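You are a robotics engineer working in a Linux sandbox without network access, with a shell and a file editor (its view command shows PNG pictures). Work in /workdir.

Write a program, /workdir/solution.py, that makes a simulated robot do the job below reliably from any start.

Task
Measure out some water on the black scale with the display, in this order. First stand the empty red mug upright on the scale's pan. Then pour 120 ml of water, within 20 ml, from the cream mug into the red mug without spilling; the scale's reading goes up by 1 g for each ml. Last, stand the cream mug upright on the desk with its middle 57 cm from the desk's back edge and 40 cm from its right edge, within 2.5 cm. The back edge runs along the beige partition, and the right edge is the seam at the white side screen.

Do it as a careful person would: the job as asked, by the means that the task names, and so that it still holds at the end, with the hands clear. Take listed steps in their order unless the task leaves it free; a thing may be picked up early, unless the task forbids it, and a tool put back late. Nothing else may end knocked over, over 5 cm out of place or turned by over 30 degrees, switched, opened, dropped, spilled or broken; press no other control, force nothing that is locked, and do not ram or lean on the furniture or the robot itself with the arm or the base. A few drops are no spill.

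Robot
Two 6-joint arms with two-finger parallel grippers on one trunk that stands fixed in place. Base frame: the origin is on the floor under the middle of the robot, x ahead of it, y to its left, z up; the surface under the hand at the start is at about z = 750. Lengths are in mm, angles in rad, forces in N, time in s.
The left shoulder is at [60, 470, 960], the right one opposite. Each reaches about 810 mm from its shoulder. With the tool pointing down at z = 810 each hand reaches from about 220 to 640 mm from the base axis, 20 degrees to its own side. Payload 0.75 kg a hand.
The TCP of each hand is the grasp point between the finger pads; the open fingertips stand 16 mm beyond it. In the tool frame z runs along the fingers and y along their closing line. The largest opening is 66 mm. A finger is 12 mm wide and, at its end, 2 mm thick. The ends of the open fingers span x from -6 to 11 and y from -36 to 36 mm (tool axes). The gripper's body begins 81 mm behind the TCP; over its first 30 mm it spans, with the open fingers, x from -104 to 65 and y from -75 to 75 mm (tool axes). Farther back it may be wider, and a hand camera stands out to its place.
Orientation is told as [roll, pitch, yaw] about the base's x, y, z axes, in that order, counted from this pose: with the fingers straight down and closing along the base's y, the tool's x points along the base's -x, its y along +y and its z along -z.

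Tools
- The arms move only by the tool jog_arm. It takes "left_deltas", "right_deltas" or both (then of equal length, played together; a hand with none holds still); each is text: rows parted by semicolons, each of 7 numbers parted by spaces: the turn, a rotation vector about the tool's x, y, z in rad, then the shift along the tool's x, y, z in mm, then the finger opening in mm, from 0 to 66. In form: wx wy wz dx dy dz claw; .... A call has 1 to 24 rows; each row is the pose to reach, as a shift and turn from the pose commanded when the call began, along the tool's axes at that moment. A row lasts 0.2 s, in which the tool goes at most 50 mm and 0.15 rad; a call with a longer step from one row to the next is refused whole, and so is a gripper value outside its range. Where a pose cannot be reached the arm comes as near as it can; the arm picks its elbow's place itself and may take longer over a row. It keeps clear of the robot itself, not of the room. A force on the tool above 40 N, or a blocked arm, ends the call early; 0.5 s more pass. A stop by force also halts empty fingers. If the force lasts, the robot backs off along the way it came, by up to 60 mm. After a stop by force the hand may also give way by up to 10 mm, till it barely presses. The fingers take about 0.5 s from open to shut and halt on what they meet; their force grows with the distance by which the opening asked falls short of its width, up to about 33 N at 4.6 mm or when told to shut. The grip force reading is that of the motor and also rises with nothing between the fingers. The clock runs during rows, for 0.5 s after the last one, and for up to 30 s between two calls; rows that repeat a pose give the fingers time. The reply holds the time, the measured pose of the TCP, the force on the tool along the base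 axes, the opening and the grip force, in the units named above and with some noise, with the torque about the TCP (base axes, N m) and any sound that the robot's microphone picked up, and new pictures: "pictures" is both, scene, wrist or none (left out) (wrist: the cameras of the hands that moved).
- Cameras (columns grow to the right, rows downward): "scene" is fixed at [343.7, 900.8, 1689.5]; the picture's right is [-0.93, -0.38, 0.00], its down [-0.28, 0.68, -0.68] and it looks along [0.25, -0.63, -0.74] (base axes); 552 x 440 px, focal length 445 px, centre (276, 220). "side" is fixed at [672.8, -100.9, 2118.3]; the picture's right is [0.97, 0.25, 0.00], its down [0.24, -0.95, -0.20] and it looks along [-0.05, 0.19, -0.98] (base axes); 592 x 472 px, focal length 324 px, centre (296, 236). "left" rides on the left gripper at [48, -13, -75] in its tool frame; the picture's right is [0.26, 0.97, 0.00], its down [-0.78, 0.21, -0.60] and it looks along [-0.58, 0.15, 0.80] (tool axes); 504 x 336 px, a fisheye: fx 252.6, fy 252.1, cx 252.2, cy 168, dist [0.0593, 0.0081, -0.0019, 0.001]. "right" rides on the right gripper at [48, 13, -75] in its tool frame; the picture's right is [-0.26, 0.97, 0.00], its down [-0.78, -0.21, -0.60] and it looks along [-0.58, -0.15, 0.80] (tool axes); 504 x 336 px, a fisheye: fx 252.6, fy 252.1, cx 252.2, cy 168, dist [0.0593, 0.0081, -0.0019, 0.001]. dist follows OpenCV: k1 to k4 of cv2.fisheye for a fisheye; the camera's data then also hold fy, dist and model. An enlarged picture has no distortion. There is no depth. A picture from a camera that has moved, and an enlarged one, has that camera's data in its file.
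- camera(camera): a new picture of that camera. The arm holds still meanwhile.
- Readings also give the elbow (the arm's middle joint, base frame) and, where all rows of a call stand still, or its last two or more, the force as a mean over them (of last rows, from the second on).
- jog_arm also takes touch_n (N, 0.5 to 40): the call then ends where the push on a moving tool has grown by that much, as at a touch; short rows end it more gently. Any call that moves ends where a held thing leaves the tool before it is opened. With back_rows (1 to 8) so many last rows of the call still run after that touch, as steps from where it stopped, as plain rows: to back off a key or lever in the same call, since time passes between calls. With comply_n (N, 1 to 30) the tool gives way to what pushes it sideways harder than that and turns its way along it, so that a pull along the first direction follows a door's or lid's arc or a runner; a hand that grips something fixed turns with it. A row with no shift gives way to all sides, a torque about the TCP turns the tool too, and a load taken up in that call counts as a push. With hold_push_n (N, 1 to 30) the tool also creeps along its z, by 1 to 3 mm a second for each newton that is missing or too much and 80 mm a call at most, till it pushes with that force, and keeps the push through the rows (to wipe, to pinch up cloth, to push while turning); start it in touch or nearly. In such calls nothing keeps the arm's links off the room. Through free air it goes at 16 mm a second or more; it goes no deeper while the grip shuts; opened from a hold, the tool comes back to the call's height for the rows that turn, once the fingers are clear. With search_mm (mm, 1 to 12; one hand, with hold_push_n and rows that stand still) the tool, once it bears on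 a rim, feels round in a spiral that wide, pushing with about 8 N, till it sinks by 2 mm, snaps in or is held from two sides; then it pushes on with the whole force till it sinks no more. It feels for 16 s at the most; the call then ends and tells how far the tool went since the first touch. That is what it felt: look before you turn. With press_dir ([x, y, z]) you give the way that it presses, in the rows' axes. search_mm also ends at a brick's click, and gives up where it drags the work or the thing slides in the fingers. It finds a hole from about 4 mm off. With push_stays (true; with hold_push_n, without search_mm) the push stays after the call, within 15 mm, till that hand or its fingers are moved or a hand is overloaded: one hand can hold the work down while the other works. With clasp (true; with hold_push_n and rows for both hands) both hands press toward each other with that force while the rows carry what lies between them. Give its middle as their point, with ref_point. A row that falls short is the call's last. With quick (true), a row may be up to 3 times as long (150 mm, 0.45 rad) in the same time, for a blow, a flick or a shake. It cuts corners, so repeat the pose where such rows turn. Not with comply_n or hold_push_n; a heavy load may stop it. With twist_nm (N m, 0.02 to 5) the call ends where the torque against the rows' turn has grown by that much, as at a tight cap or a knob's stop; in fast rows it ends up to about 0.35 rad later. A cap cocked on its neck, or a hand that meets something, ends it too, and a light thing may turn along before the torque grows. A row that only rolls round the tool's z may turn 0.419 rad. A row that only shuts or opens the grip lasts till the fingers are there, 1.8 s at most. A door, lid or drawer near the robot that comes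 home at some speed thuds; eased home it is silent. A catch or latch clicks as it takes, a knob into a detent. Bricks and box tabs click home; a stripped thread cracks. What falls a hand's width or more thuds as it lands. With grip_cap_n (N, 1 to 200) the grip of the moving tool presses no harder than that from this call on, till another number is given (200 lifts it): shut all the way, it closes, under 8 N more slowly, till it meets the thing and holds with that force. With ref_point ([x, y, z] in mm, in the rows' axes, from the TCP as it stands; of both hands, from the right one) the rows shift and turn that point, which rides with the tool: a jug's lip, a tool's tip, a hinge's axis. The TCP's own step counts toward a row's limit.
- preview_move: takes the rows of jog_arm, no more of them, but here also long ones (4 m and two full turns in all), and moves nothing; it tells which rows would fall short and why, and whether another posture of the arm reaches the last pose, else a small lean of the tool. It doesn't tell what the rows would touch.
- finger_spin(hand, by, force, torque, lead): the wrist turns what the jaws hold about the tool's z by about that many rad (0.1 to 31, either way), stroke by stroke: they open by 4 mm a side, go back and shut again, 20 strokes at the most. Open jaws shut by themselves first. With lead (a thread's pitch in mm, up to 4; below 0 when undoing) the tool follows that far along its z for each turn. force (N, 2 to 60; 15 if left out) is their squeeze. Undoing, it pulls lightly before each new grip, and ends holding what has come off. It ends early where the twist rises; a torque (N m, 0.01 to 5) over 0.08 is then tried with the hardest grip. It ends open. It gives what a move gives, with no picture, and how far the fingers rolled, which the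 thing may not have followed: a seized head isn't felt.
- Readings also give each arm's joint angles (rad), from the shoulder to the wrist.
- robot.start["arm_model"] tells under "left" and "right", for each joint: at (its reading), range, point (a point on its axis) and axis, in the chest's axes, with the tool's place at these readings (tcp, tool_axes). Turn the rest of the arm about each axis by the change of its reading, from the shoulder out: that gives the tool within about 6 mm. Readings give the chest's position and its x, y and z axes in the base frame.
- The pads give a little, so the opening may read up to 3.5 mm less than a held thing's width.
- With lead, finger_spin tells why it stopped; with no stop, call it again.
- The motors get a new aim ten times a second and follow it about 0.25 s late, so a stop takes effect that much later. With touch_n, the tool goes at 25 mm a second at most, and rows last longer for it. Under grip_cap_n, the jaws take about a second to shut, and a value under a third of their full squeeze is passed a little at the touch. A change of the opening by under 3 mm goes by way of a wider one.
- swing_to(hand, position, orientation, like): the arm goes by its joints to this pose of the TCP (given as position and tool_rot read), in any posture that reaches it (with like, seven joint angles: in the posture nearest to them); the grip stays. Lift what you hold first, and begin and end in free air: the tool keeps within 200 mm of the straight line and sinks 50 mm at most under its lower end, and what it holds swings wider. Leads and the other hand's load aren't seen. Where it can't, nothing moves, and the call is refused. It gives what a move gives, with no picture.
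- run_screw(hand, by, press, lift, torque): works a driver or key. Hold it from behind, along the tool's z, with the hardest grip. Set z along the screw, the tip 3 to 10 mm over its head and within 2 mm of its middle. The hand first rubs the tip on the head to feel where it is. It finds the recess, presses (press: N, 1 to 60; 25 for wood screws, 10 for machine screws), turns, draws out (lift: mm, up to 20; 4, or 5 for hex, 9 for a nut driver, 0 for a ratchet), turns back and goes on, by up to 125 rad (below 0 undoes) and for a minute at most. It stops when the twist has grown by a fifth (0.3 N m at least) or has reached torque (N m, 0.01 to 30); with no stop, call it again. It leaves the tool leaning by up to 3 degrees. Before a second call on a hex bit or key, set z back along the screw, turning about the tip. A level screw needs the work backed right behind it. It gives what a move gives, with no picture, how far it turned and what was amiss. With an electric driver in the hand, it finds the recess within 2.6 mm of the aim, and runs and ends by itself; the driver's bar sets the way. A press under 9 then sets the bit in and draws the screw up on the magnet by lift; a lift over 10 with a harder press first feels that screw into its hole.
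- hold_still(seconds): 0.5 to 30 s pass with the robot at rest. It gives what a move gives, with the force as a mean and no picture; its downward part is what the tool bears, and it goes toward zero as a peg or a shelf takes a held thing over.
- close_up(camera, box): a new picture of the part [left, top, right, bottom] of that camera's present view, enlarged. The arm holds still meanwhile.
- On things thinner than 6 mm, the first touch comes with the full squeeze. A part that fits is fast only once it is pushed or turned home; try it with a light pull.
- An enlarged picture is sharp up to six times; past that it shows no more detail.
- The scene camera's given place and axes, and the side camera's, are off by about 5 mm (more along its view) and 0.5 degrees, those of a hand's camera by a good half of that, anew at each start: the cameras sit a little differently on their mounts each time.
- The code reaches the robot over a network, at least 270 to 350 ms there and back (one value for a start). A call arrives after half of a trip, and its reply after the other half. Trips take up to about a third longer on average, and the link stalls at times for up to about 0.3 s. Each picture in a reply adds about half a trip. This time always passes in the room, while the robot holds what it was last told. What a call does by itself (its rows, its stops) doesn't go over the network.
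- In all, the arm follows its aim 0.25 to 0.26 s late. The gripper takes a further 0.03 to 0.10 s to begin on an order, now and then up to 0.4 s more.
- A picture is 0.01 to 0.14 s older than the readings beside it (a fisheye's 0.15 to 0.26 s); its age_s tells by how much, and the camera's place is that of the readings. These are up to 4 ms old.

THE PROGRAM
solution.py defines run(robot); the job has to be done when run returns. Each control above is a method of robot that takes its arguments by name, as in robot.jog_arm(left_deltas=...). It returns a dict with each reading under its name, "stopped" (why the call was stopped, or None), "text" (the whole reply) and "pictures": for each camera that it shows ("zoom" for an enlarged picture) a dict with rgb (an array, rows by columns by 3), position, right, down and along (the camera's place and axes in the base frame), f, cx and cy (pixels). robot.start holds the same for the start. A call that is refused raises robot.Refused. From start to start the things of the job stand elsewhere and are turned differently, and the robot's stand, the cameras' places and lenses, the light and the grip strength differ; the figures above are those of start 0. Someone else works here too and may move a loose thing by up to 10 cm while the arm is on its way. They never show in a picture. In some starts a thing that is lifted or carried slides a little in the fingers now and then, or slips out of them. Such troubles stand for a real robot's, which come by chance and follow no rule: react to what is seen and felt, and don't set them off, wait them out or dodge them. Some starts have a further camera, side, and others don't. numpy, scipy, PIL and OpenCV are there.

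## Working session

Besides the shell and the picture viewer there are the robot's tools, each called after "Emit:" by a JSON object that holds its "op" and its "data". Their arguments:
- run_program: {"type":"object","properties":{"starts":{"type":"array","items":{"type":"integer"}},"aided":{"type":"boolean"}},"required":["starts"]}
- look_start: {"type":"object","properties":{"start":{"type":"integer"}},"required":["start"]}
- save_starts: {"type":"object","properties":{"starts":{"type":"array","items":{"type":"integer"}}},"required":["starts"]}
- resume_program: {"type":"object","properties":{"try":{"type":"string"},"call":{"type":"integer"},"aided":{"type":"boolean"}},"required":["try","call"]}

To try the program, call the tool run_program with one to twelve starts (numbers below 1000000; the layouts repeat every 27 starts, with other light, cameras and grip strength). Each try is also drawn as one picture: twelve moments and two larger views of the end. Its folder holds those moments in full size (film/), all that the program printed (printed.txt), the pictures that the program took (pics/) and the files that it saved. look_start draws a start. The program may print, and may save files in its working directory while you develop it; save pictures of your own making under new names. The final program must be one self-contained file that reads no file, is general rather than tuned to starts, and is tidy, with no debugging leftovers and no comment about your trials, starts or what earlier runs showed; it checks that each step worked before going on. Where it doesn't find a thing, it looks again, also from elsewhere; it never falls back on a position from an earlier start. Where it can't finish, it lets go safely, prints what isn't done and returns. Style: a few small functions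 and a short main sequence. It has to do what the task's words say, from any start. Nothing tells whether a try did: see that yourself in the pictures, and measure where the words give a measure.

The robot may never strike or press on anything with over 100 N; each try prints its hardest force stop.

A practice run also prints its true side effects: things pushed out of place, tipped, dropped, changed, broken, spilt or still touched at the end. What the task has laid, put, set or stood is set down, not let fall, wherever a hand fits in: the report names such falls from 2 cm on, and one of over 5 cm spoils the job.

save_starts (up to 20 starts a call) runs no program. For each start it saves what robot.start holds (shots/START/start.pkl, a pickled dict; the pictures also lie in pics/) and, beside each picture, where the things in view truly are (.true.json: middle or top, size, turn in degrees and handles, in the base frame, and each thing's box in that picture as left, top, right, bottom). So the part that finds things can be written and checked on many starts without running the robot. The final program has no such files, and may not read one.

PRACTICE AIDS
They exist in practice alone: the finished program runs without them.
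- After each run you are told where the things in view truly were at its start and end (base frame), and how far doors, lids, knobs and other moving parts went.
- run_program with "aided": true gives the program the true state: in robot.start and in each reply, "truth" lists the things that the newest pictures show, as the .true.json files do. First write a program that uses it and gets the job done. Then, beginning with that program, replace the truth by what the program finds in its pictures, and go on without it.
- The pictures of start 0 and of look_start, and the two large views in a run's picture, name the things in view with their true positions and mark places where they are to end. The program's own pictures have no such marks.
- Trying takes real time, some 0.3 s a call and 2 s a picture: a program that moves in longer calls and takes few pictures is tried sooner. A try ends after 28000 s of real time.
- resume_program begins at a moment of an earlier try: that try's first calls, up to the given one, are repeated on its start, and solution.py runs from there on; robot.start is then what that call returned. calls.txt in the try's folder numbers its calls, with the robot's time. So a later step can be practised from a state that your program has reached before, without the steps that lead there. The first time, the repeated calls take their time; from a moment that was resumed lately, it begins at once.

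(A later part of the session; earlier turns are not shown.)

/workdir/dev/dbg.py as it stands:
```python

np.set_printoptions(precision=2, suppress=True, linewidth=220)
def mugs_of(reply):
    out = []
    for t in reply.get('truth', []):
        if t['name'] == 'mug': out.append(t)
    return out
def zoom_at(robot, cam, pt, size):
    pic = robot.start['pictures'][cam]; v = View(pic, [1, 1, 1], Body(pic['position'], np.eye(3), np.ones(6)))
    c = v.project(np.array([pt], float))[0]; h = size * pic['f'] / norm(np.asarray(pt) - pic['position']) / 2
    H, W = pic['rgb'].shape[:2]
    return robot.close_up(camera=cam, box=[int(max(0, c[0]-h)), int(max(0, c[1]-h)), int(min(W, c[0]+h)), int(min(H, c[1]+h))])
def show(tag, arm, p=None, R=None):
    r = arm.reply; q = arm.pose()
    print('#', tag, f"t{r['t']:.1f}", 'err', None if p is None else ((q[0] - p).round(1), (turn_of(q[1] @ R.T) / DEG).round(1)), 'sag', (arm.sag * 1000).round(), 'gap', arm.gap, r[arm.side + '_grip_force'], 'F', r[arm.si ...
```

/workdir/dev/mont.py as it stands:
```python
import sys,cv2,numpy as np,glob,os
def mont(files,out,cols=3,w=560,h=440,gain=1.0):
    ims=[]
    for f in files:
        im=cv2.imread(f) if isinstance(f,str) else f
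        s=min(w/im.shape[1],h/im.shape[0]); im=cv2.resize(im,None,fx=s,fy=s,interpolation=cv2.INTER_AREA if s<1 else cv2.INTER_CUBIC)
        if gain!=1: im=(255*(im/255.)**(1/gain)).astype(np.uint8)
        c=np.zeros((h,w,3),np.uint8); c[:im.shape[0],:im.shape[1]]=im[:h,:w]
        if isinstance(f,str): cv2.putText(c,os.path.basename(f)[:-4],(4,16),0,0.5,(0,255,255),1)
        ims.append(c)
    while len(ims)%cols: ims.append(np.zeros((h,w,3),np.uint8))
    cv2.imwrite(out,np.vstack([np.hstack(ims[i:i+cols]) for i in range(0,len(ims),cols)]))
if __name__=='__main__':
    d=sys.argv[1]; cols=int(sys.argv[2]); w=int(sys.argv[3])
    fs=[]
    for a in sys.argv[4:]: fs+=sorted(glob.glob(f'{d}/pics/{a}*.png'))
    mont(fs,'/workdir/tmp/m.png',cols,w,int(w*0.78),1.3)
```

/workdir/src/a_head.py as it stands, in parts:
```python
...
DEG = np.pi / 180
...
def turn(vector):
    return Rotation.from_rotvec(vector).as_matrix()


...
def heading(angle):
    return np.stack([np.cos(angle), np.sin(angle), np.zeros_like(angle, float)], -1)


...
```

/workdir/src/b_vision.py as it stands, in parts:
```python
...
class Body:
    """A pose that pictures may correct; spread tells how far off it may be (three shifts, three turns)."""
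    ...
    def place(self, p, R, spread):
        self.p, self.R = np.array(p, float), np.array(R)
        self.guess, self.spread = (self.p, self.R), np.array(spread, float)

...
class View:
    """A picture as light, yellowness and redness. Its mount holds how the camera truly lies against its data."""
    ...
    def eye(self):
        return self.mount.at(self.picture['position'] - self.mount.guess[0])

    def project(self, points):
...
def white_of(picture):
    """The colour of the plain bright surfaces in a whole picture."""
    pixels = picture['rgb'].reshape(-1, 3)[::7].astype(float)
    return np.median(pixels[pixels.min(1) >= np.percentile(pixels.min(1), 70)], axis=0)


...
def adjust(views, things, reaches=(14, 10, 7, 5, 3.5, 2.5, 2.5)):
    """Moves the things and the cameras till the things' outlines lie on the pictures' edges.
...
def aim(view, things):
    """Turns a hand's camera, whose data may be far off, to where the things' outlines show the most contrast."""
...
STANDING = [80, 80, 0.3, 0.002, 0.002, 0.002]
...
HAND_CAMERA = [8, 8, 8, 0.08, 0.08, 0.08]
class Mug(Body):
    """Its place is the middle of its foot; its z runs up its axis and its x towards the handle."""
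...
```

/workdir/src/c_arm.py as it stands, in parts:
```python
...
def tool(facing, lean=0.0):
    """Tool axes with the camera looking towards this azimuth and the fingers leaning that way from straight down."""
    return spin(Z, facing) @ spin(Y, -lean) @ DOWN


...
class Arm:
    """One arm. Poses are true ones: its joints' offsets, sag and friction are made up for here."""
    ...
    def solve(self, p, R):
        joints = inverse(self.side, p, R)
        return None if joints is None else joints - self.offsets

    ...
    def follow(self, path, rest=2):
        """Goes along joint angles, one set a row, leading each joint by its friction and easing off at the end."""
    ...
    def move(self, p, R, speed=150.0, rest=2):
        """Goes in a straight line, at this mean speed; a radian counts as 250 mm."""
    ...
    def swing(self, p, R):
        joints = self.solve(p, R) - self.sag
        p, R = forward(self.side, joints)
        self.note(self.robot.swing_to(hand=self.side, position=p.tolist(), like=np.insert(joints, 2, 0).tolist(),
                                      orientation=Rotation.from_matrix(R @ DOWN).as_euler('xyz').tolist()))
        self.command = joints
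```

View /workdir/tmp/m.png

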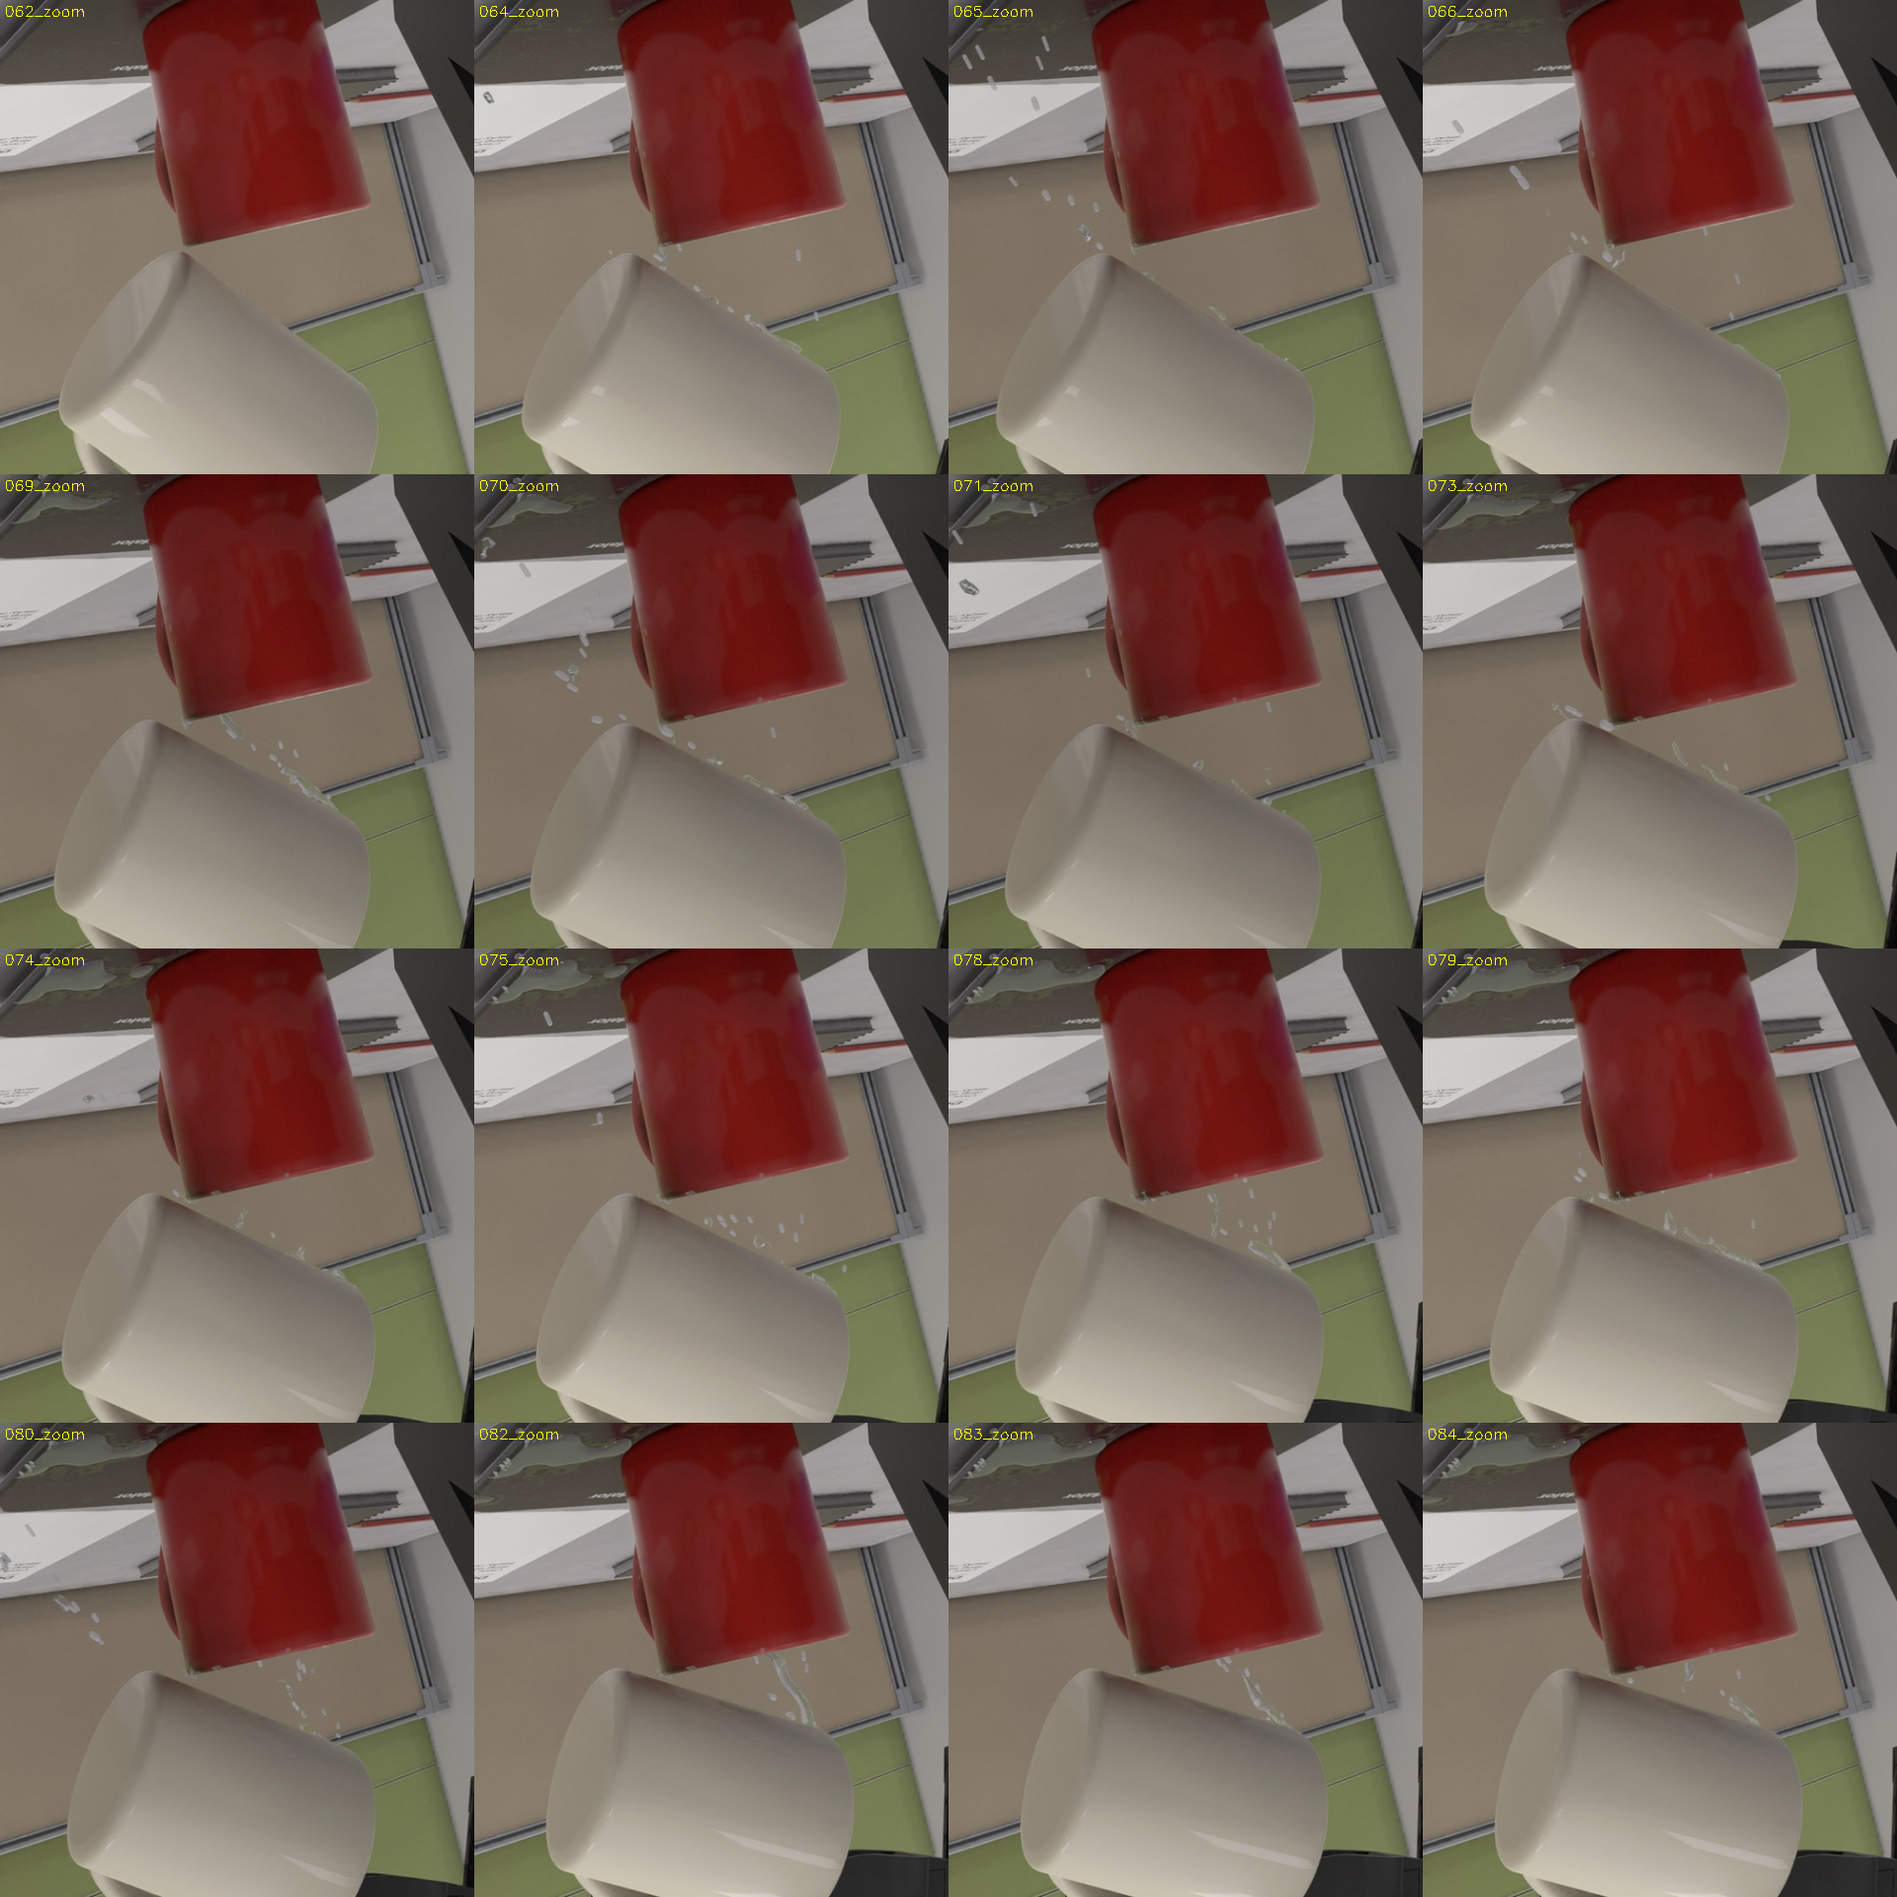

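```bash
cd /workdir && sed -n 30,50p runs/009_start4/calls.txt | cut -c1-150 && cat > dev/e6.py <<'E'
def run(robot):
    L, Rr = Arm(robot, 'left'), Arm(robot, 'right')
    L.offsets = np.array([-2.71, -0.32, 0.16, 7.64, -1.17, 0.94]) * DEG
    L.sag = np.array([0, 30, 11, 0, 3, 3]) / 1000; L.opening = 0
    p, R = L.pose(); L.swing(p + 20 * Z, R)
    def go(tag, p, R, **kw):
        L.move(p, R, **kw); show(tag, L, p, R)
    def truth(r):
        print('   ', round(r['t'], 1), [(m['centre'], m['yaw'], m['tilt'], m['foot_top_z']) for m in mugs_of(r)], L.pose()[0].round(1))
    red = np.array([533., 318, 768]); lip_local = np.array([1.71, 75.62, -14.34])
    az = 0.1; R0 = tool(az, 30 * DEG); d = heading(az + np.pi / 2)
    def pose(theta):
        R = turn(np.cross(Z, d) * theta) @ R0
        reach = np.interp(theta / DEG, *REACH)
        lip = red + 95 * Z + reach * d + Z * min(GAP + (39 + reach) / np.tan(max(theta, 5 * DEG)), 12 + 95 * np.cos(theta))
        return lip - R @ lip_local, R
    def sweep(a, b, rate):
        n = int(np.ceil(abs(b - a) / rate / 0.2))
        L.follow([L.solve(*pose(t * DEG)) for t in np.linspace(a, b, n + 1)[1:]], rest=0); show(f'sweep{b}', L, *pose(b * DEG))
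    go('to', *pose(0), speed=100)
    Rr.swing(np.array([350., 120, 960]), tool(45 * DEG, 45 * DEG)); Rr.move(np.array([372., 160, 880]), tool(42 * DEG, 40 * DEG))
    r = robot.camera(camera='right'); pic = r['pictures']['right']; truth(r)
    v = View(pic, white_of(pic), Body(pic['position'], np.eye(3), HAND_CAMERA))
    m = Mug('red'); m.place(red, np.eye(3), np.array(STANDING) * 0.01)
    aim(v, [m]); print(adjust([v], [m]))
    c = v.project(np.array([red + 60 * Z - 30 * X]))[0]; box = [int(c[0] - 110), int(c[1] - 110), int(c[0] + 110), int(c[1] + 110)]
    sweep(0, 34, 15); go('ready', *pose(34 * DEG))
    truth(robot.close_up(camera='right', box=box))
    a = 34
    for b, rate, n in STEPS:
        sweep(a, b, rate); a = b
        for k in range(n): r = robot.close_up(camera='right', box=box)
        truth(r)
    sweep(a, 0, 15)
    robot.close_up(camera='right', box=box)
    robot.close_up(camera='scene', box=[250, 110, 430, 290])
E
cat > dev/p.py <<'E'
REACH, GAP = ([40, 60], [10, 10]), 8
STEPS = [(67, 35, 5), (72, 25, 3), (35, 35, 1)]
E
cat src/a_head.py src/b_vision.py src/c_arm.py dev/dbg.py dev/p.py dev/e6.py > solution.py
cat > dev/zs.py <<'E'
import sys,glob; sys.path.insert(0,'/workdir/dev')
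from mont import mont
import cv2
d=sorted(glob.glob('/workdir/runs/*'))[-1] if len(sys.argv)<2 else sys.argv[1]
fs=sorted(glob.glob(d+'/pics/*_zoom.png'))
mont([cv2.imread(f)[::-1,::-1] if i<len(fs)-1 else cv2.imread(f) for i,f in enumerate(fs)][:12-1]+[fs[-1]],'/workdir/tmp/m.png',4,450,450,1.3)
E
```

```text
30 65.9 s jog_arm
31 66.3 s camera
32 66.9 s close_up
33 71.8 s jog_arm
34 73.7 s jog_arm
35 74.0 s close_up
36 74.6 s camera
37 76.0 s swing_to
38 79.1 s jog_arm
39 81.5 s swing_to
40 84.2 s jog_arm
41 84.7 s camera
42 87.9 s jog_arm
43 90.8 s jog_arm
44 93.6 s jog_arm
45 96.1 s jog_arm
46 96.4 s close_up
47 98.3 s jog_arm
48 98.8 s close_up
49 99.3 s close_up
50 99.9 s close_up
```

Emit:
{"op": "resume_program", "data": {"try": "008_start4", "call": 36, "aided": true}}

```text
start 4: the program crashed; ended at 85 s after 5 calls; force stops 0; side effects: mug is still touched; picture: runs/010_start4/film.png
truly, at the start (base frame, mm): mug middle [327.0, 119.0, 797.0], turned -136.0 degrees; post scale pan top [537.0, 320.0, 768.0], turned -90.0 degrees; mug middle [480.0, 1.0, 797.0], turned -90.0 degrees; spare desk top [610.0, 360.0, 750.0], turned -90.0 degrees; usb stick middle [340.0, -20.0, 754.0], turned -50.0 degrees; post scale tare button middle [433.0, 265.0, 769.0], slid to -0.0 (shut 0.0, open 2.0); post scale middle [519.0, 320.0, 759.0], turned -90.0 degrees; eraser middle [549.0, -40.0, 756.0], turned -90.0 degrees
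truly, at the end (base frame, mm): mug middle [552.0, 318.0, 815.0], turned 0.0 degrees; post scale pan top [537.0, 320.0, 768.0], turned -90.0 degrees; mug middle [558.0, 282.0, 919.0], turned -34.0 degrees; spare desk top [610.0, 360.0, 750.0], turned -90.0 degrees; post scale tare button middle [433.0, 265.0, 769.0], slid to -0.0 (shut 0.0, open 2.0); post scale middle [519.0, 320.0, 759.0], turned -90.0 degrees; usb stick middle [340.0, -20.0, 754.0], turned -50.0 degrees; eraser middle [549.0, -40.0, 756.0], turned -90.0 degrees; delivery note middle [800.0, 300.0, 750.0], its own corners [[706.0, 388.0, 750.0], [686.0, 241.0, 750.0], [894.0, 212.0, 750.0], [914.0, 359.0, 750.0]], 100% lying open; memo sheet middle [760.0, -20.0, 750.0], its own corners [[648.0, 43.0, 750.0], [663.0, -105.0, 750.0], [872.0, -83.0, 751.0], [857.0, 65.0, 751.0]], 100% lying open
truly, parts that move: post scale tare button slides from 0 (shut) to 2 (open) mm: -0 at the start, -0 to -0 on the way, -0 at the end
# to t79.1 err (array([-0.2, -1.1, -1.1]), array([-0.1,  0.2,  0. ])) sag [ 1. 33.  8.  3.  5.  3.] gap 5.8 29.7 F [7.9, -6.2, -1.9] None 
Traceback (most recent call last):
  File "solution.py", line 518, in run
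    r = robot.camera(camera='right'); pic = r['pictures']['right']; truth(r)
                                                                    ~~~~~^^^
  File "solution.py", line 505, in truth
    print('   ', round(r['t'], 1), [(m['centre'], m['yaw'], m['tilt'], m['foot_top_z']) for m in mugs_of(r)], L.pose()[0].round(1))
                       ~^^^^^
KeyError: 't'
```

```bash
cd /workdir && python3 dev/zs.py
```

```text
Traceback (most recent call last):
  File "/workdir/dev/zs.py", line 6, in <module>
    mont([cv2.imread(f)[::-1,::-1] if i<len(fs)-1 else cv2.imread(f) for i,f in enumerate(fs)][:12-1]+[fs[-1]],'/workdir/tmp/m.png',4,450,450,1.3)
                                                                                                       ~~^^^^
IndexError: list index out of range
```

View /workdir/tmp/m.png

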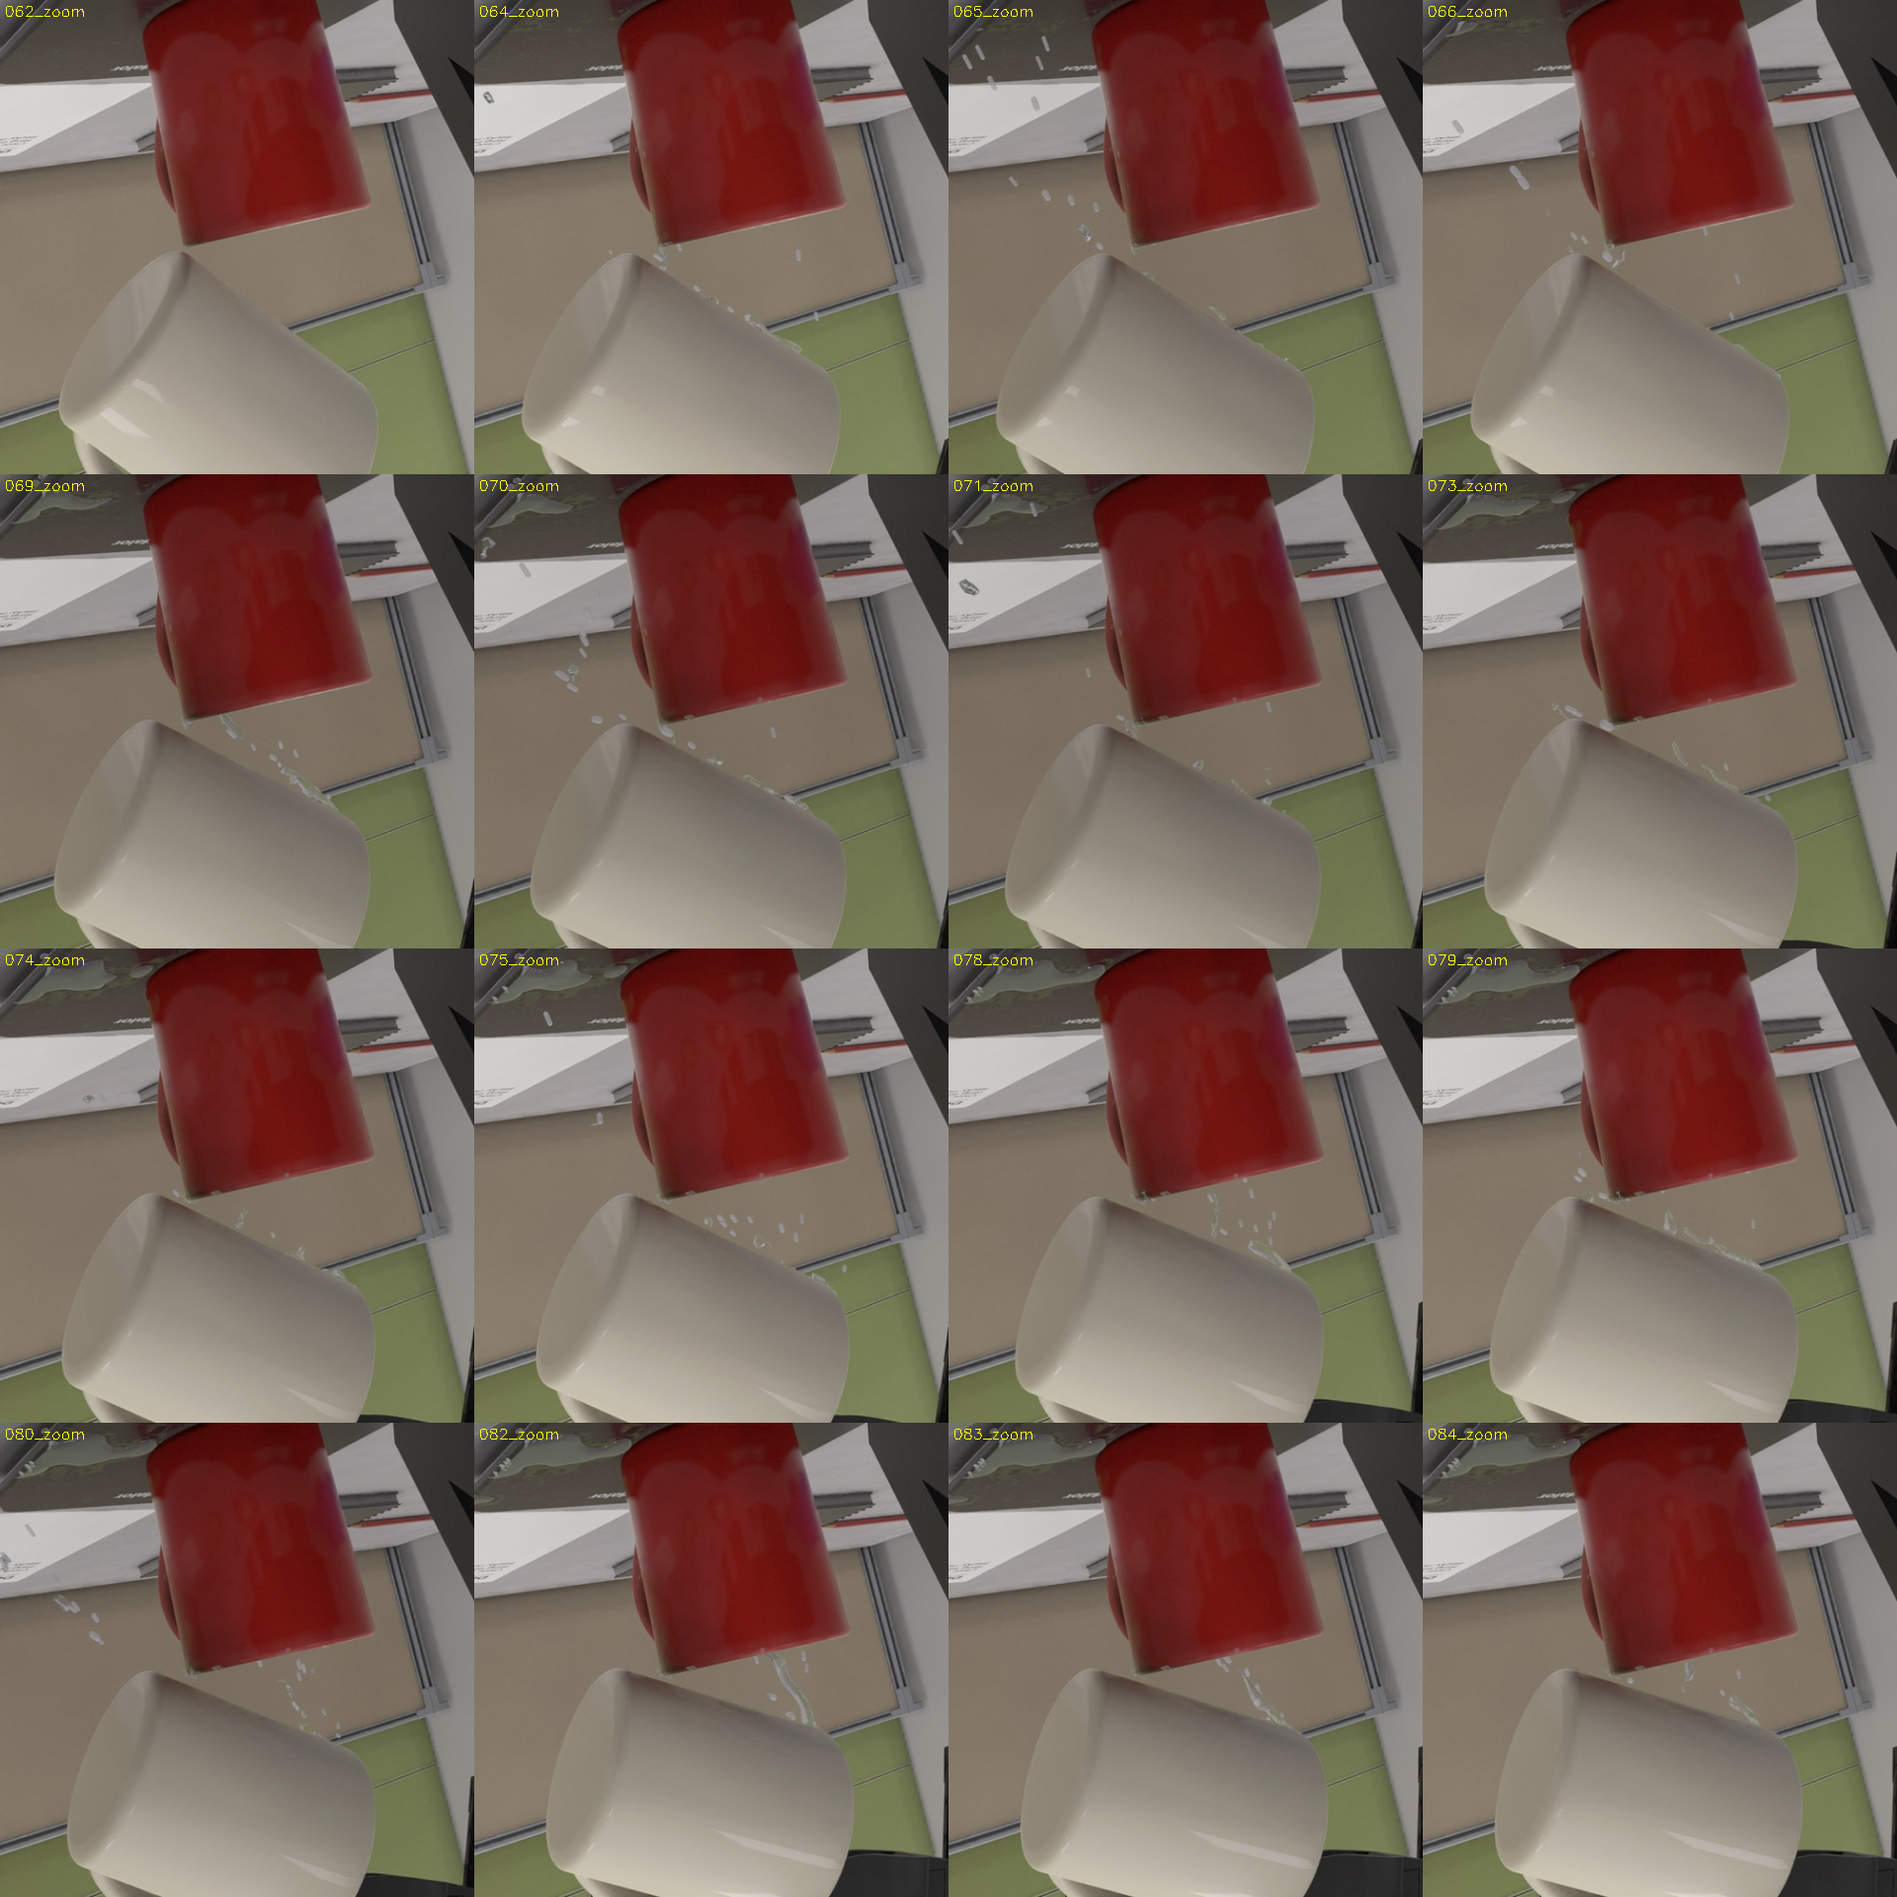

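```bash
cd /workdir && sed -i "s/round(r\['t'\], 1), //" dev/e6.py && cat src/a_head.py src/b_vision.py src/c_arm.py dev/dbg.py dev/p.py dev/e6.py > solution.py
```

```text
(no output)
```

Emit:
{"op": "resume_program", "data": {"try": "008_start4", "call": 36, "aided": true}}

```text
start 4: the program ran to its end; ended at 107 s after 23 calls; force stops 0; side effects: spilled 27 ml or g; mug is still touched; something was spilt; picture: runs/011_start4/film.png
truly, at the start (base frame, mm): mug middle [327.0, 119.0, 797.0], turned -136.0 degrees; post scale pan top [537.0, 320.0, 768.0], turned -90.0 degrees; mug middle [480.0, 1.0, 797.0], turned -90.0 degrees; spare desk top [610.0, 360.0, 750.0], turned -90.0 degrees; usb stick middle [340.0, -20.0, 754.0], turned -50.0 degrees; post scale tare button middle [433.0, 265.0, 769.0], slid to -0.0 (shut 0.0, open 2.0); post scale middle [519.0, 320.0, 759.0], turned -90.0 degrees; eraser middle [549.0, -40.0, 756.0], turned -90.0 degrees
truly, at the end (base frame, mm): mug middle [549.0, 323.0, 815.0], turned -4.0 degrees; post scale pan top [537.0, 320.0, 768.0], turned -90.0 degrees; mug middle [561.0, 283.0, 928.0], turned -39.0 degrees; spare desk top [610.0, 360.0, 750.0], turned -90.0 degrees; post scale tare button middle [433.0, 265.0, 769.0], slid to -0.0 (shut 0.0, open 2.0); post scale middle [519.0, 320.0, 759.0], turned -90.0 degrees; usb stick middle [340.0, -20.0, 754.0], turned -50.0 degrees; eraser middle [549.0, -40.0, 756.0], turned -90.0 degrees; delivery note middle [800.0, 300.0, 750.0], its own corners [[706.0, 388.0, 750.0], [686.0, 241.0, 750.0], [894.0, 212.0, 750.0], [914.0, 359.0, 750.0]], 100% lying open; memo sheet middle [760.0, -20.0, 750.0], its own corners [[648.0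, 43.0, 750.0], [663.0, -105.0, 750.0], [872.0, -83.0, 751.0], [857.0, 65.0, 751.0]], 100% lying open
truly, parts that move: post scale tare button slides from 0 (shut) to 2 (open) mm: -0 at the start, -0 to -0 on the way, -0 at the end
# to t79.1 err (array([-1.2, -1.2, -1.3]), array([-0.4,  0.3,  0.3])) sag [ 1. 31. 11.  7.  5.  8.] gap 6.7 29.7 F [-1.3, -0.8, -5.1] None 
    [([552.0, 318.0, 815.0], 0.0, 0, [768.0, 863.0]), ([553.0, 283.0, 919.0], -30.0, 2, [868.0, 969.0])] [546.9 252.4 957.1]
[[0.89]]
# sweep34 t88.3 err (array([ 1.5,  0.8, -2.5]), array([ 0.7, -0.1, -0.5])) sag [-1. 35.  5.  2.  8. -3.] gap 6.6 30.1 F [13.2, -5.7, -2.3] None 
# ready t90.2 err (array([-1.6, -0.3, -4.6]), array([0.4, 0.3, 0. ])) sag [ 3. 38. 14. -6.  1.  3.] gap 6.6 29.5 F [0.7, -1.0, -8.7] None 
    [([552.0, 318.0, 815.0], 0.0, 0, [768.0, 863.0]), ([556.0, 266.0, 926.0], -25.0, 35, [850.0, 1003.0])] [545.9 259.7 971.7]
# sweep67 t93.1 err (array([2.5, 1.4, 9.4]), array([ 0.4, -1.4,  0. ])) sag [  0.  23.   5. -14.  -3.   2.] gap 6.2 30.1 F [2.5, 0.3, -1.6] None 
    [([552.0, 318.0, 815.0], 0.0, 0, [768.0, 863.0]), ([562.0, 275.0, 927.0], -16.0, 61, [844.0, 1010.0])] [547.1 290.2 966.3]
# sweep72 t97.4 err (array([ 0.3, -0.3,  1.8]), array([ 0.4, -0.4,  0. ])) sag [  2.  18.   3. -16. -10.  -1.] gap 6.1 29.1 F [-0.8, -1.1, -1.8] None 
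    [([552.0, 318.0, 815.0], 0.0, 0, [768.0, 863.0]), ([559.0, 276.0, 919.0], -12.0, 65, [838.0, 1001.0])] [544.4 294.3 957.1]
# sweep35 t101.5 err (array([ -5. ,  -1. , -14.9]), array([-0.3,  2.5,  0.1])) sag [ 2. 36. 16.  2.  2. -2.] gap 5.4 30.2 F [-2.9, 0.3, -8.3] None 
    [([549.0, 323.0, 815.0], -4.0, 0, [768.0, 863.0]), ([554.0, 263.0, 915.0], -28.0, 36, [836.0, 994.0])] [542.4 259.6 959.9]
# sweep0 t105.7 err (array([ 0.9, -0.1,  7.6]), array([-0.9, -0.4,  0.4])) sag [-1. 26.  8. 14.  5. -4.] gap 5.0 29.1 F [-1.2, 0.4, -3.1] None
```

```bash
cd /workdir && rm tmp/m.png; python3 dev/zs.py
```

```text
(no output)
```

View /workdir/tmp/m.png

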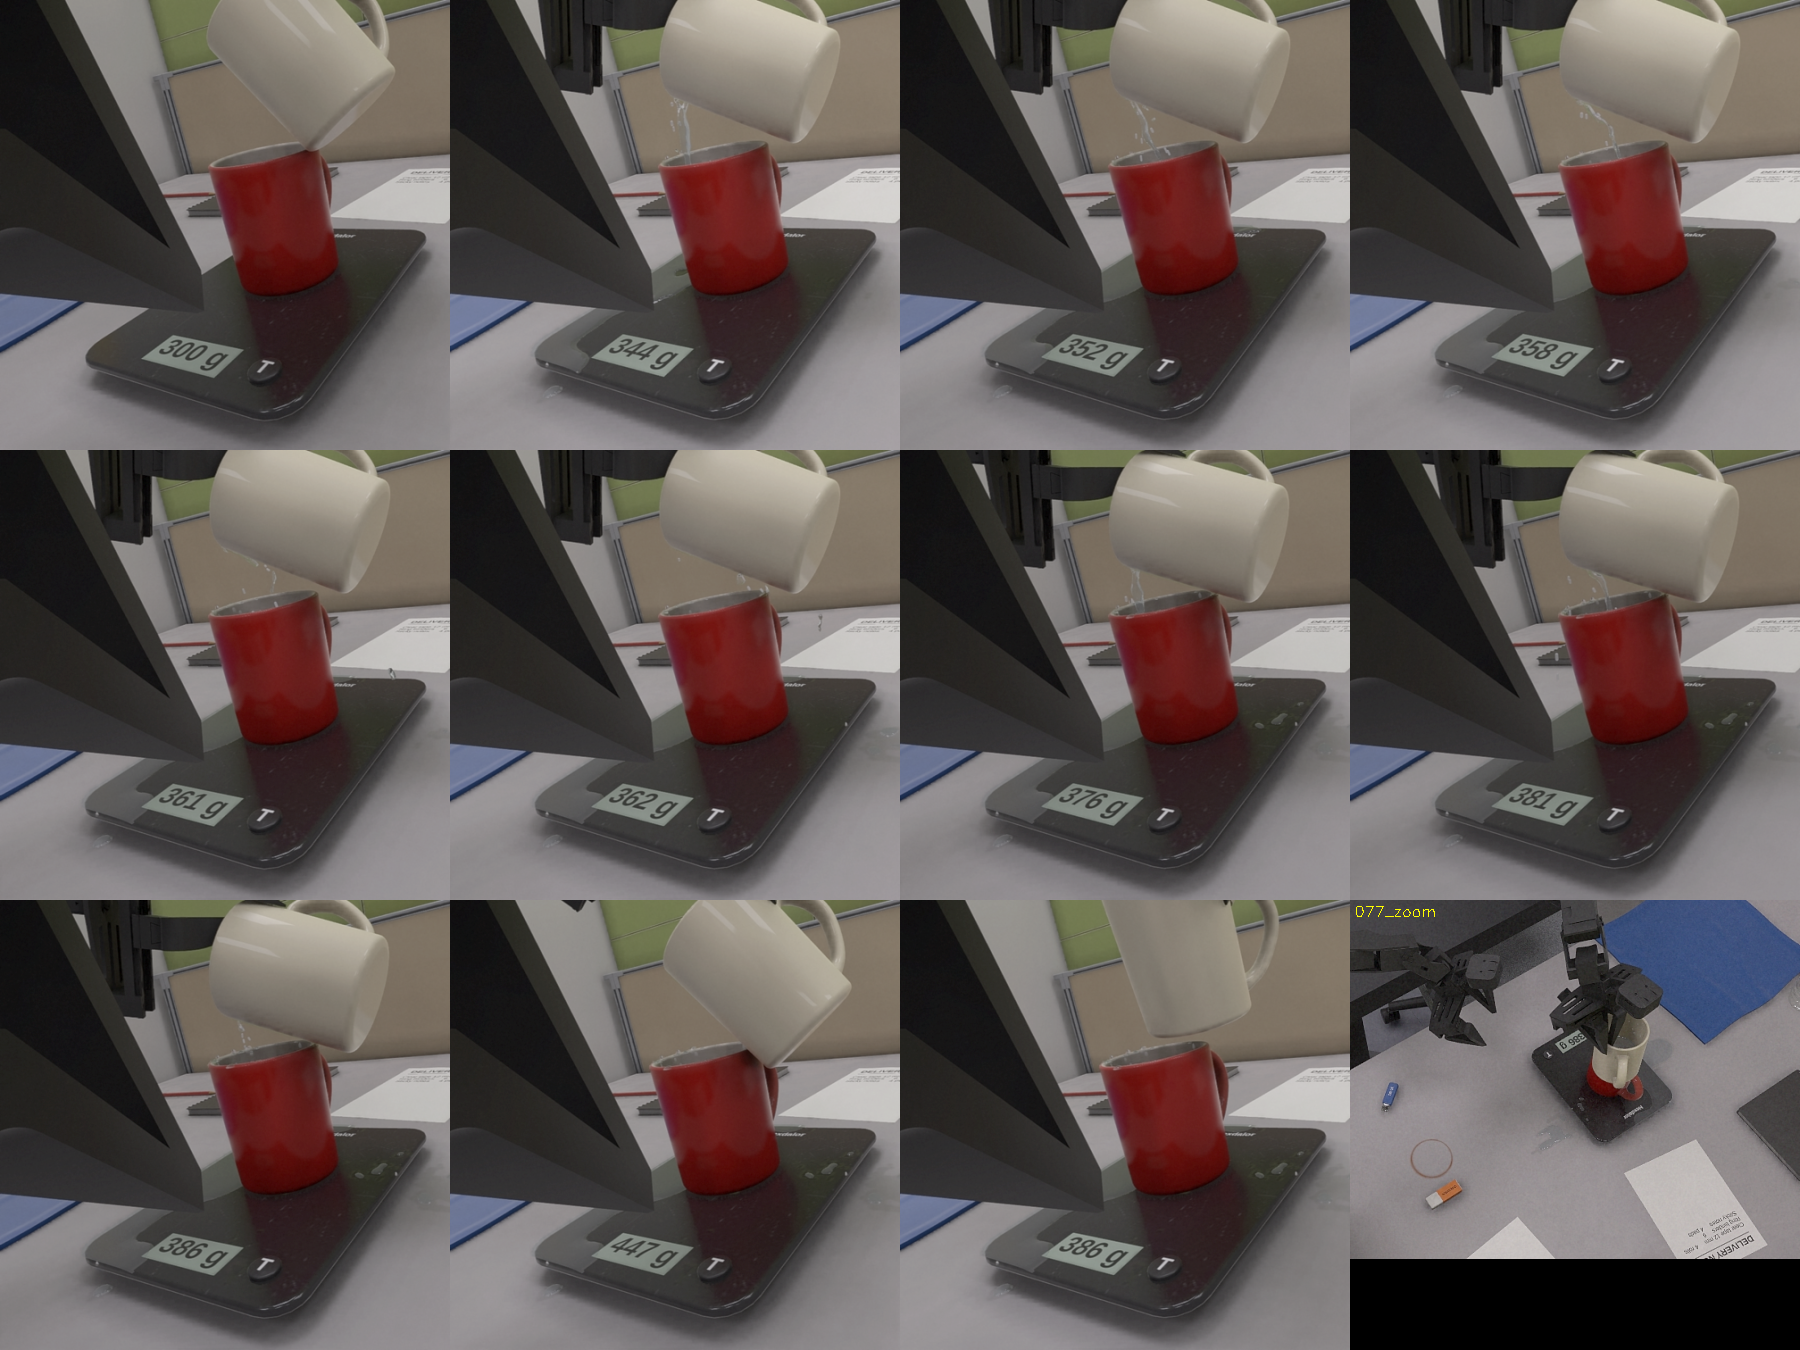

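```bash
cd /workdir && sed -n 37,46p runs/011_start4/calls.txt | cut -c1-100 && cat > dev/e7.py <<'E'
def run(robot):
    L, Rr = Arm(robot, 'left'), Arm(robot, 'right')
    L.offsets = np.array([-2.71, -0.32, 0.16, 7.64, -1.17, 0.94]) * DEG
    SAG = np.array([0, 31, 10, 0, 1, 2]) / 1000
    L.sag = SAG; L.opening = 0
    def truth(r):
        print('   ', [(m['centre'], m['yaw'], m['tilt'], m['foot_top_z']) for m in mugs_of(r)], L.pose()[0].round(1))
    red = np.array([533., 318, 768]); lip_local = np.array([1.71, 75.62, -14.34])
    az = 0.1; R0 = tool(az, 30 * DEG); d = heading(az + np.pi / 2)
    def pose(theta, reach, gap):
        theta = theta * DEG; R = turn(np.cross(Z, d) * theta) @ R0
        lip = red + 95 * Z + reach * d + Z * (gap + min((39 + reach) / np.tan(max(theta, 5 * DEG)), 95 * np.cos(theta)))
        return lip - R @ lip_local, R
    def sweep(rows, sag=0):
        L.sag = SAG + np.array([0, sag, sag / 3, 0, 0, 0]) / 1000
        L.follow([L.solve(*pose(*r)) for r in rows], rest=0); show(f'sweep{rows[-1]}', L, *pose(*rows[-1]))
    L.swing(*pose(0, 0, 25)); show('sync', L, *pose(0, 0, 25))
    box = [150, 60, 370, 280]
    sweep([(t, 0, 25 - t / 3) for t in np.linspace(0, 34, 12)[1:]])
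    truth(robot.close_up(camera='right', box=box))
    for rows, sag in BURSTS:
        sweep(rows, sag)
        truth(robot.close_up(camera='right', box=box))
        robot.close_up(camera='scene', box=[290, 140, 400, 250])
    robot.close_up(camera='scene', box=[260, 120, 420, 280])
E
cat > dev/p.py <<'E'
BURSTS = [([(41,-2,12),(48,-4,10),(55,-5,10),(59,-5,10),(62,-5,10),(65,-5,10),(68,-4,10),(70,-3,10),(71,-1,10),(71,2,10),(71,5,10),(71,8,10),(71,10,10),(64,12,12),(56,12,14),(48,12,16),(41,12,18),(36,12,20),(34,12,20)], -2)]
E
cat src/a_head.py src/b_vision.py src/c_arm.py dev/dbg.py dev/p.py dev/e7.py > solution.py; cat runs/011_start4/pics/0*_zoom.json | head -30
```

```text
37 76.0 s swing_to
38 79.1 s jog_arm
39 81.5 s swing_to
40 84.0 s jog_arm
41 84.4 s camera
42 88.3 s jog_arm
43 90.2 s jog_arm
44 90.7 s close_up
45 93.1 s jog_arm
46 93.5 s close_up
{"position": [301.3, 111.3, 902.7], "right": [-0.4994, 0.8514, 0.1602], "down": [0.2983, -0.0047, 0.9544], "along": [0.8134, 0.5245, -0.2516], "f": 482.3, "cx": 131.2, "cy": 292.9, "age_s": 0.227}{"position": [301.2, 110.9, 902.3], "right": [-0.4995, 0.8515, 0.1597], "down": [0.2986, -0.0038, 0.9544], "along": [0.8132, 0.5244, -0.2523], "f": 482.3, "cx": 131.2, "cy": 292.9, "age_s": 0.223}{"position": [301.2, 110.9, 902.3], "right": [-0.4996, 0.8515, 0.1596], "down": [0.2986, -0.0037, 0.9544], "along": [0.8132, 0.5244, -0.2524], "f": 482.3, "cx": 131.2, "cy": 292.9, "age_s": 0.252}{"position": [301.1, 110.9, 902.2], "right": [-0.4996, 0.8515, 0.1595], "down": [0.2987, -0.0036, 0.9544], "along": [0.8132, 0.5245, -0.2525], "f": 482.3, "cx": 131.2, "cy": 292.9, "age_s": 0.247}{"position": [301.1, 110.9, 902.2], "right": [-0.4997, 0.8515, 0.1595], "down": [0.2987, -0.0035, 0.9544], "along": [0.8131, 0.5245, -0.2525], "f":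 482.3, "cx": 131.2, "cy": 292.9, "age_s": 0.243}{"position": [301.1, 110.9, 902.1], "right": [-0.4997, 0.8515, 0.1594], "down": [0.2987, -0.0034, 0.9544], "along": [0.8131, 0.5245, -0.2526], "f": 482.3, "cx": 131.2, "cy": 292.9, "age_s": 0.228}{"position": [301.0, 110.9, 902.0], "right": [-0.4998, 0.8514, 0.1592], "down": [0.2987, -0.0031, 0.9544], "along": [0.8131, 0.5245, -0.2527], "f": 482.3, "cx": 131.2, "cy": 292.9, "age_s": 0.231}{"position": [301.0, 110.9, 902.0], "right": [-0.4998, 0.8514, 0.1592], "down": [0.2987, -0.0031, 0.9544], "along": [0.813, 0.5245, -0.2528], "f": 482.3, "cx": 131.2, "cy": 292.9, "age_s": 0.236}{"position": [301.0, 110.8, 902.0], "right": [-0.4999, 0.8514, 0.1591], "down": [0.2987, -0.003, 0.9544], "along": [0.813, 0.5245, -0.2528], "f": 482.3, "cx": 131.2, "cy": 292.9, "age_s": 0.221}{"position": [300.9, 110.8, 901.9], "right": [-0.5, 0.8514, 0.1589], "down": [0.2987, -0.0028, 0.9544], "along": [0.8129, 0.5246, -0.2529], "f": 482.3, "cx": 131.2, "cy": 292.9, "age_s": 0.254}{"position": [300.9, 110.8, 901.8], "right": [-0.5001, 0.8513, 0.1588], "down": [0.2986, -0.0026, 0.9544], "along": [0.8129, 0.5247, -0.2529], "f": 482.3, "cx": 131.2, "cy": 292.9, "age_s": 0.248}{"position": [878.9, -254.9, 1905.8], "right": [0.5555, 0.8315, 0.0], "down": [0.7505, -0.5014, -0.4306], "along": [-0.358, 0.2392, -0.9025], "f": 876.0, "cx": 119.6, "cy": 268.9, "age_s": 0.135}
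```

Emit:
{"op": "resume_program", "data": {"try": "011_start4", "call": 41, "aided": true}}

```text
start 4: the program ran to its end; ended at 97 s after 7 calls; force stops 0; side effects: mug is still touched; picture: runs/012_start4/film.png
truly, at the start (base frame, mm): mug middle [327.0, 119.0, 797.0], turned -136.0 degrees; post scale pan top [537.0, 320.0, 768.0], turned -90.0 degrees; mug middle [480.0, 1.0, 797.0], turned -90.0 degrees; spare desk top [610.0, 360.0, 750.0], turned -90.0 degrees; usb stick middle [340.0, -20.0, 754.0], turned -50.0 degrees; post scale tare button middle [433.0, 265.0, 769.0], slid to -0.0 (shut 0.0, open 2.0); post scale middle [519.0, 320.0, 759.0], turned -90.0 degrees; eraser middle [549.0, -40.0, 756.0], turned -90.0 degrees
truly, at the end (base frame, mm): mug middle [552.0, 318.0, 815.0], turned 0.0 degrees; post scale pan top [537.0, 320.0, 768.0], turned -90.0 degrees; mug middle [561.0, 271.0, 943.0], turned -35.0 degrees; spare desk top [610.0, 360.0, 750.0], turned -90.0 degrees; post scale tare button middle [433.0, 265.0, 769.0], slid to -0.0 (shut 0.0, open 2.0); usb stick middle [340.0, -20.0, 754.0], turned -50.0 degrees; post scale middle [519.0, 320.0, 759.0], turned -90.0 degrees; eraser middle [549.0, -40.0, 756.0], turned -90.0 degrees; delivery note middle [800.0, 300.0, 750.0], its own corners [[706.0, 388.0, 750.0], [686.0, 241.0, 750.0], [894.0, 212.0, 750.0], [914.0, 359.0, 750.0]], 100% lying open; memo sheet middle [760.0, -20.0, 750.0], its own corners [[648.0, 43.0, 750.0], [663.0, -105.0, 750.0], [872.0, -83.0, 751.0], [857.0, 65.0, 751.0]], 100% lying open
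truly, parts that move: post scale tare button slides from 0 (shut) to 2 (open) mm: -0 at the start, -0 to -0 on the way, -0 at the end
# sync t85.9 err (array([-1.5,  0.9, -1. ]), array([-0.5,  0.3,  0.4])) sag [ 0. 31. 10.  0.  1.  2.] gap 6.0 30.2 F [-13.0, 9.4, -8.8] None 
# sweep(np.float64(34.0), 0, np.float64(13.666666666666666)) t89.3 err (array([ 0.2, -0.8, -1.8]), array([ 0.3,  0.4, -0.3])) sag [ 1. 37.  3. -9. 10.  7.] gap 5.9 30.0 F [8.6, -4.1, -2.6] None 
    [([552.0, 318.0, 815.0], 0.0, 0, [768.0, 863.0]), ([561.0, 255.0, 920.0], -27.0, 35, [842.0, 999.0])] [548.7 249.2 965.4]
# sweep(34, 12, 20) t95.2 err (array([-1.3,  1.1, -5.4]), array([ 0.3,  0.8, -0.2])) sag [-3. 35. 13.  2.  7. -4.] gap 5.0 29.4 F [-5.9, 2.9, -10.3] None 
    [([552.0, 318.0, 815.0], 0.0, 0, [768.0, 863.0]), ([560.0, 271.0, 942.0], -35.0, 29, [867.0, 1017.0])] [546.  263.1 985.9]
```

```bash
cd /workdir && rm tmp/m.png; python3 dev/zs.py
```

```text
(no output)
```

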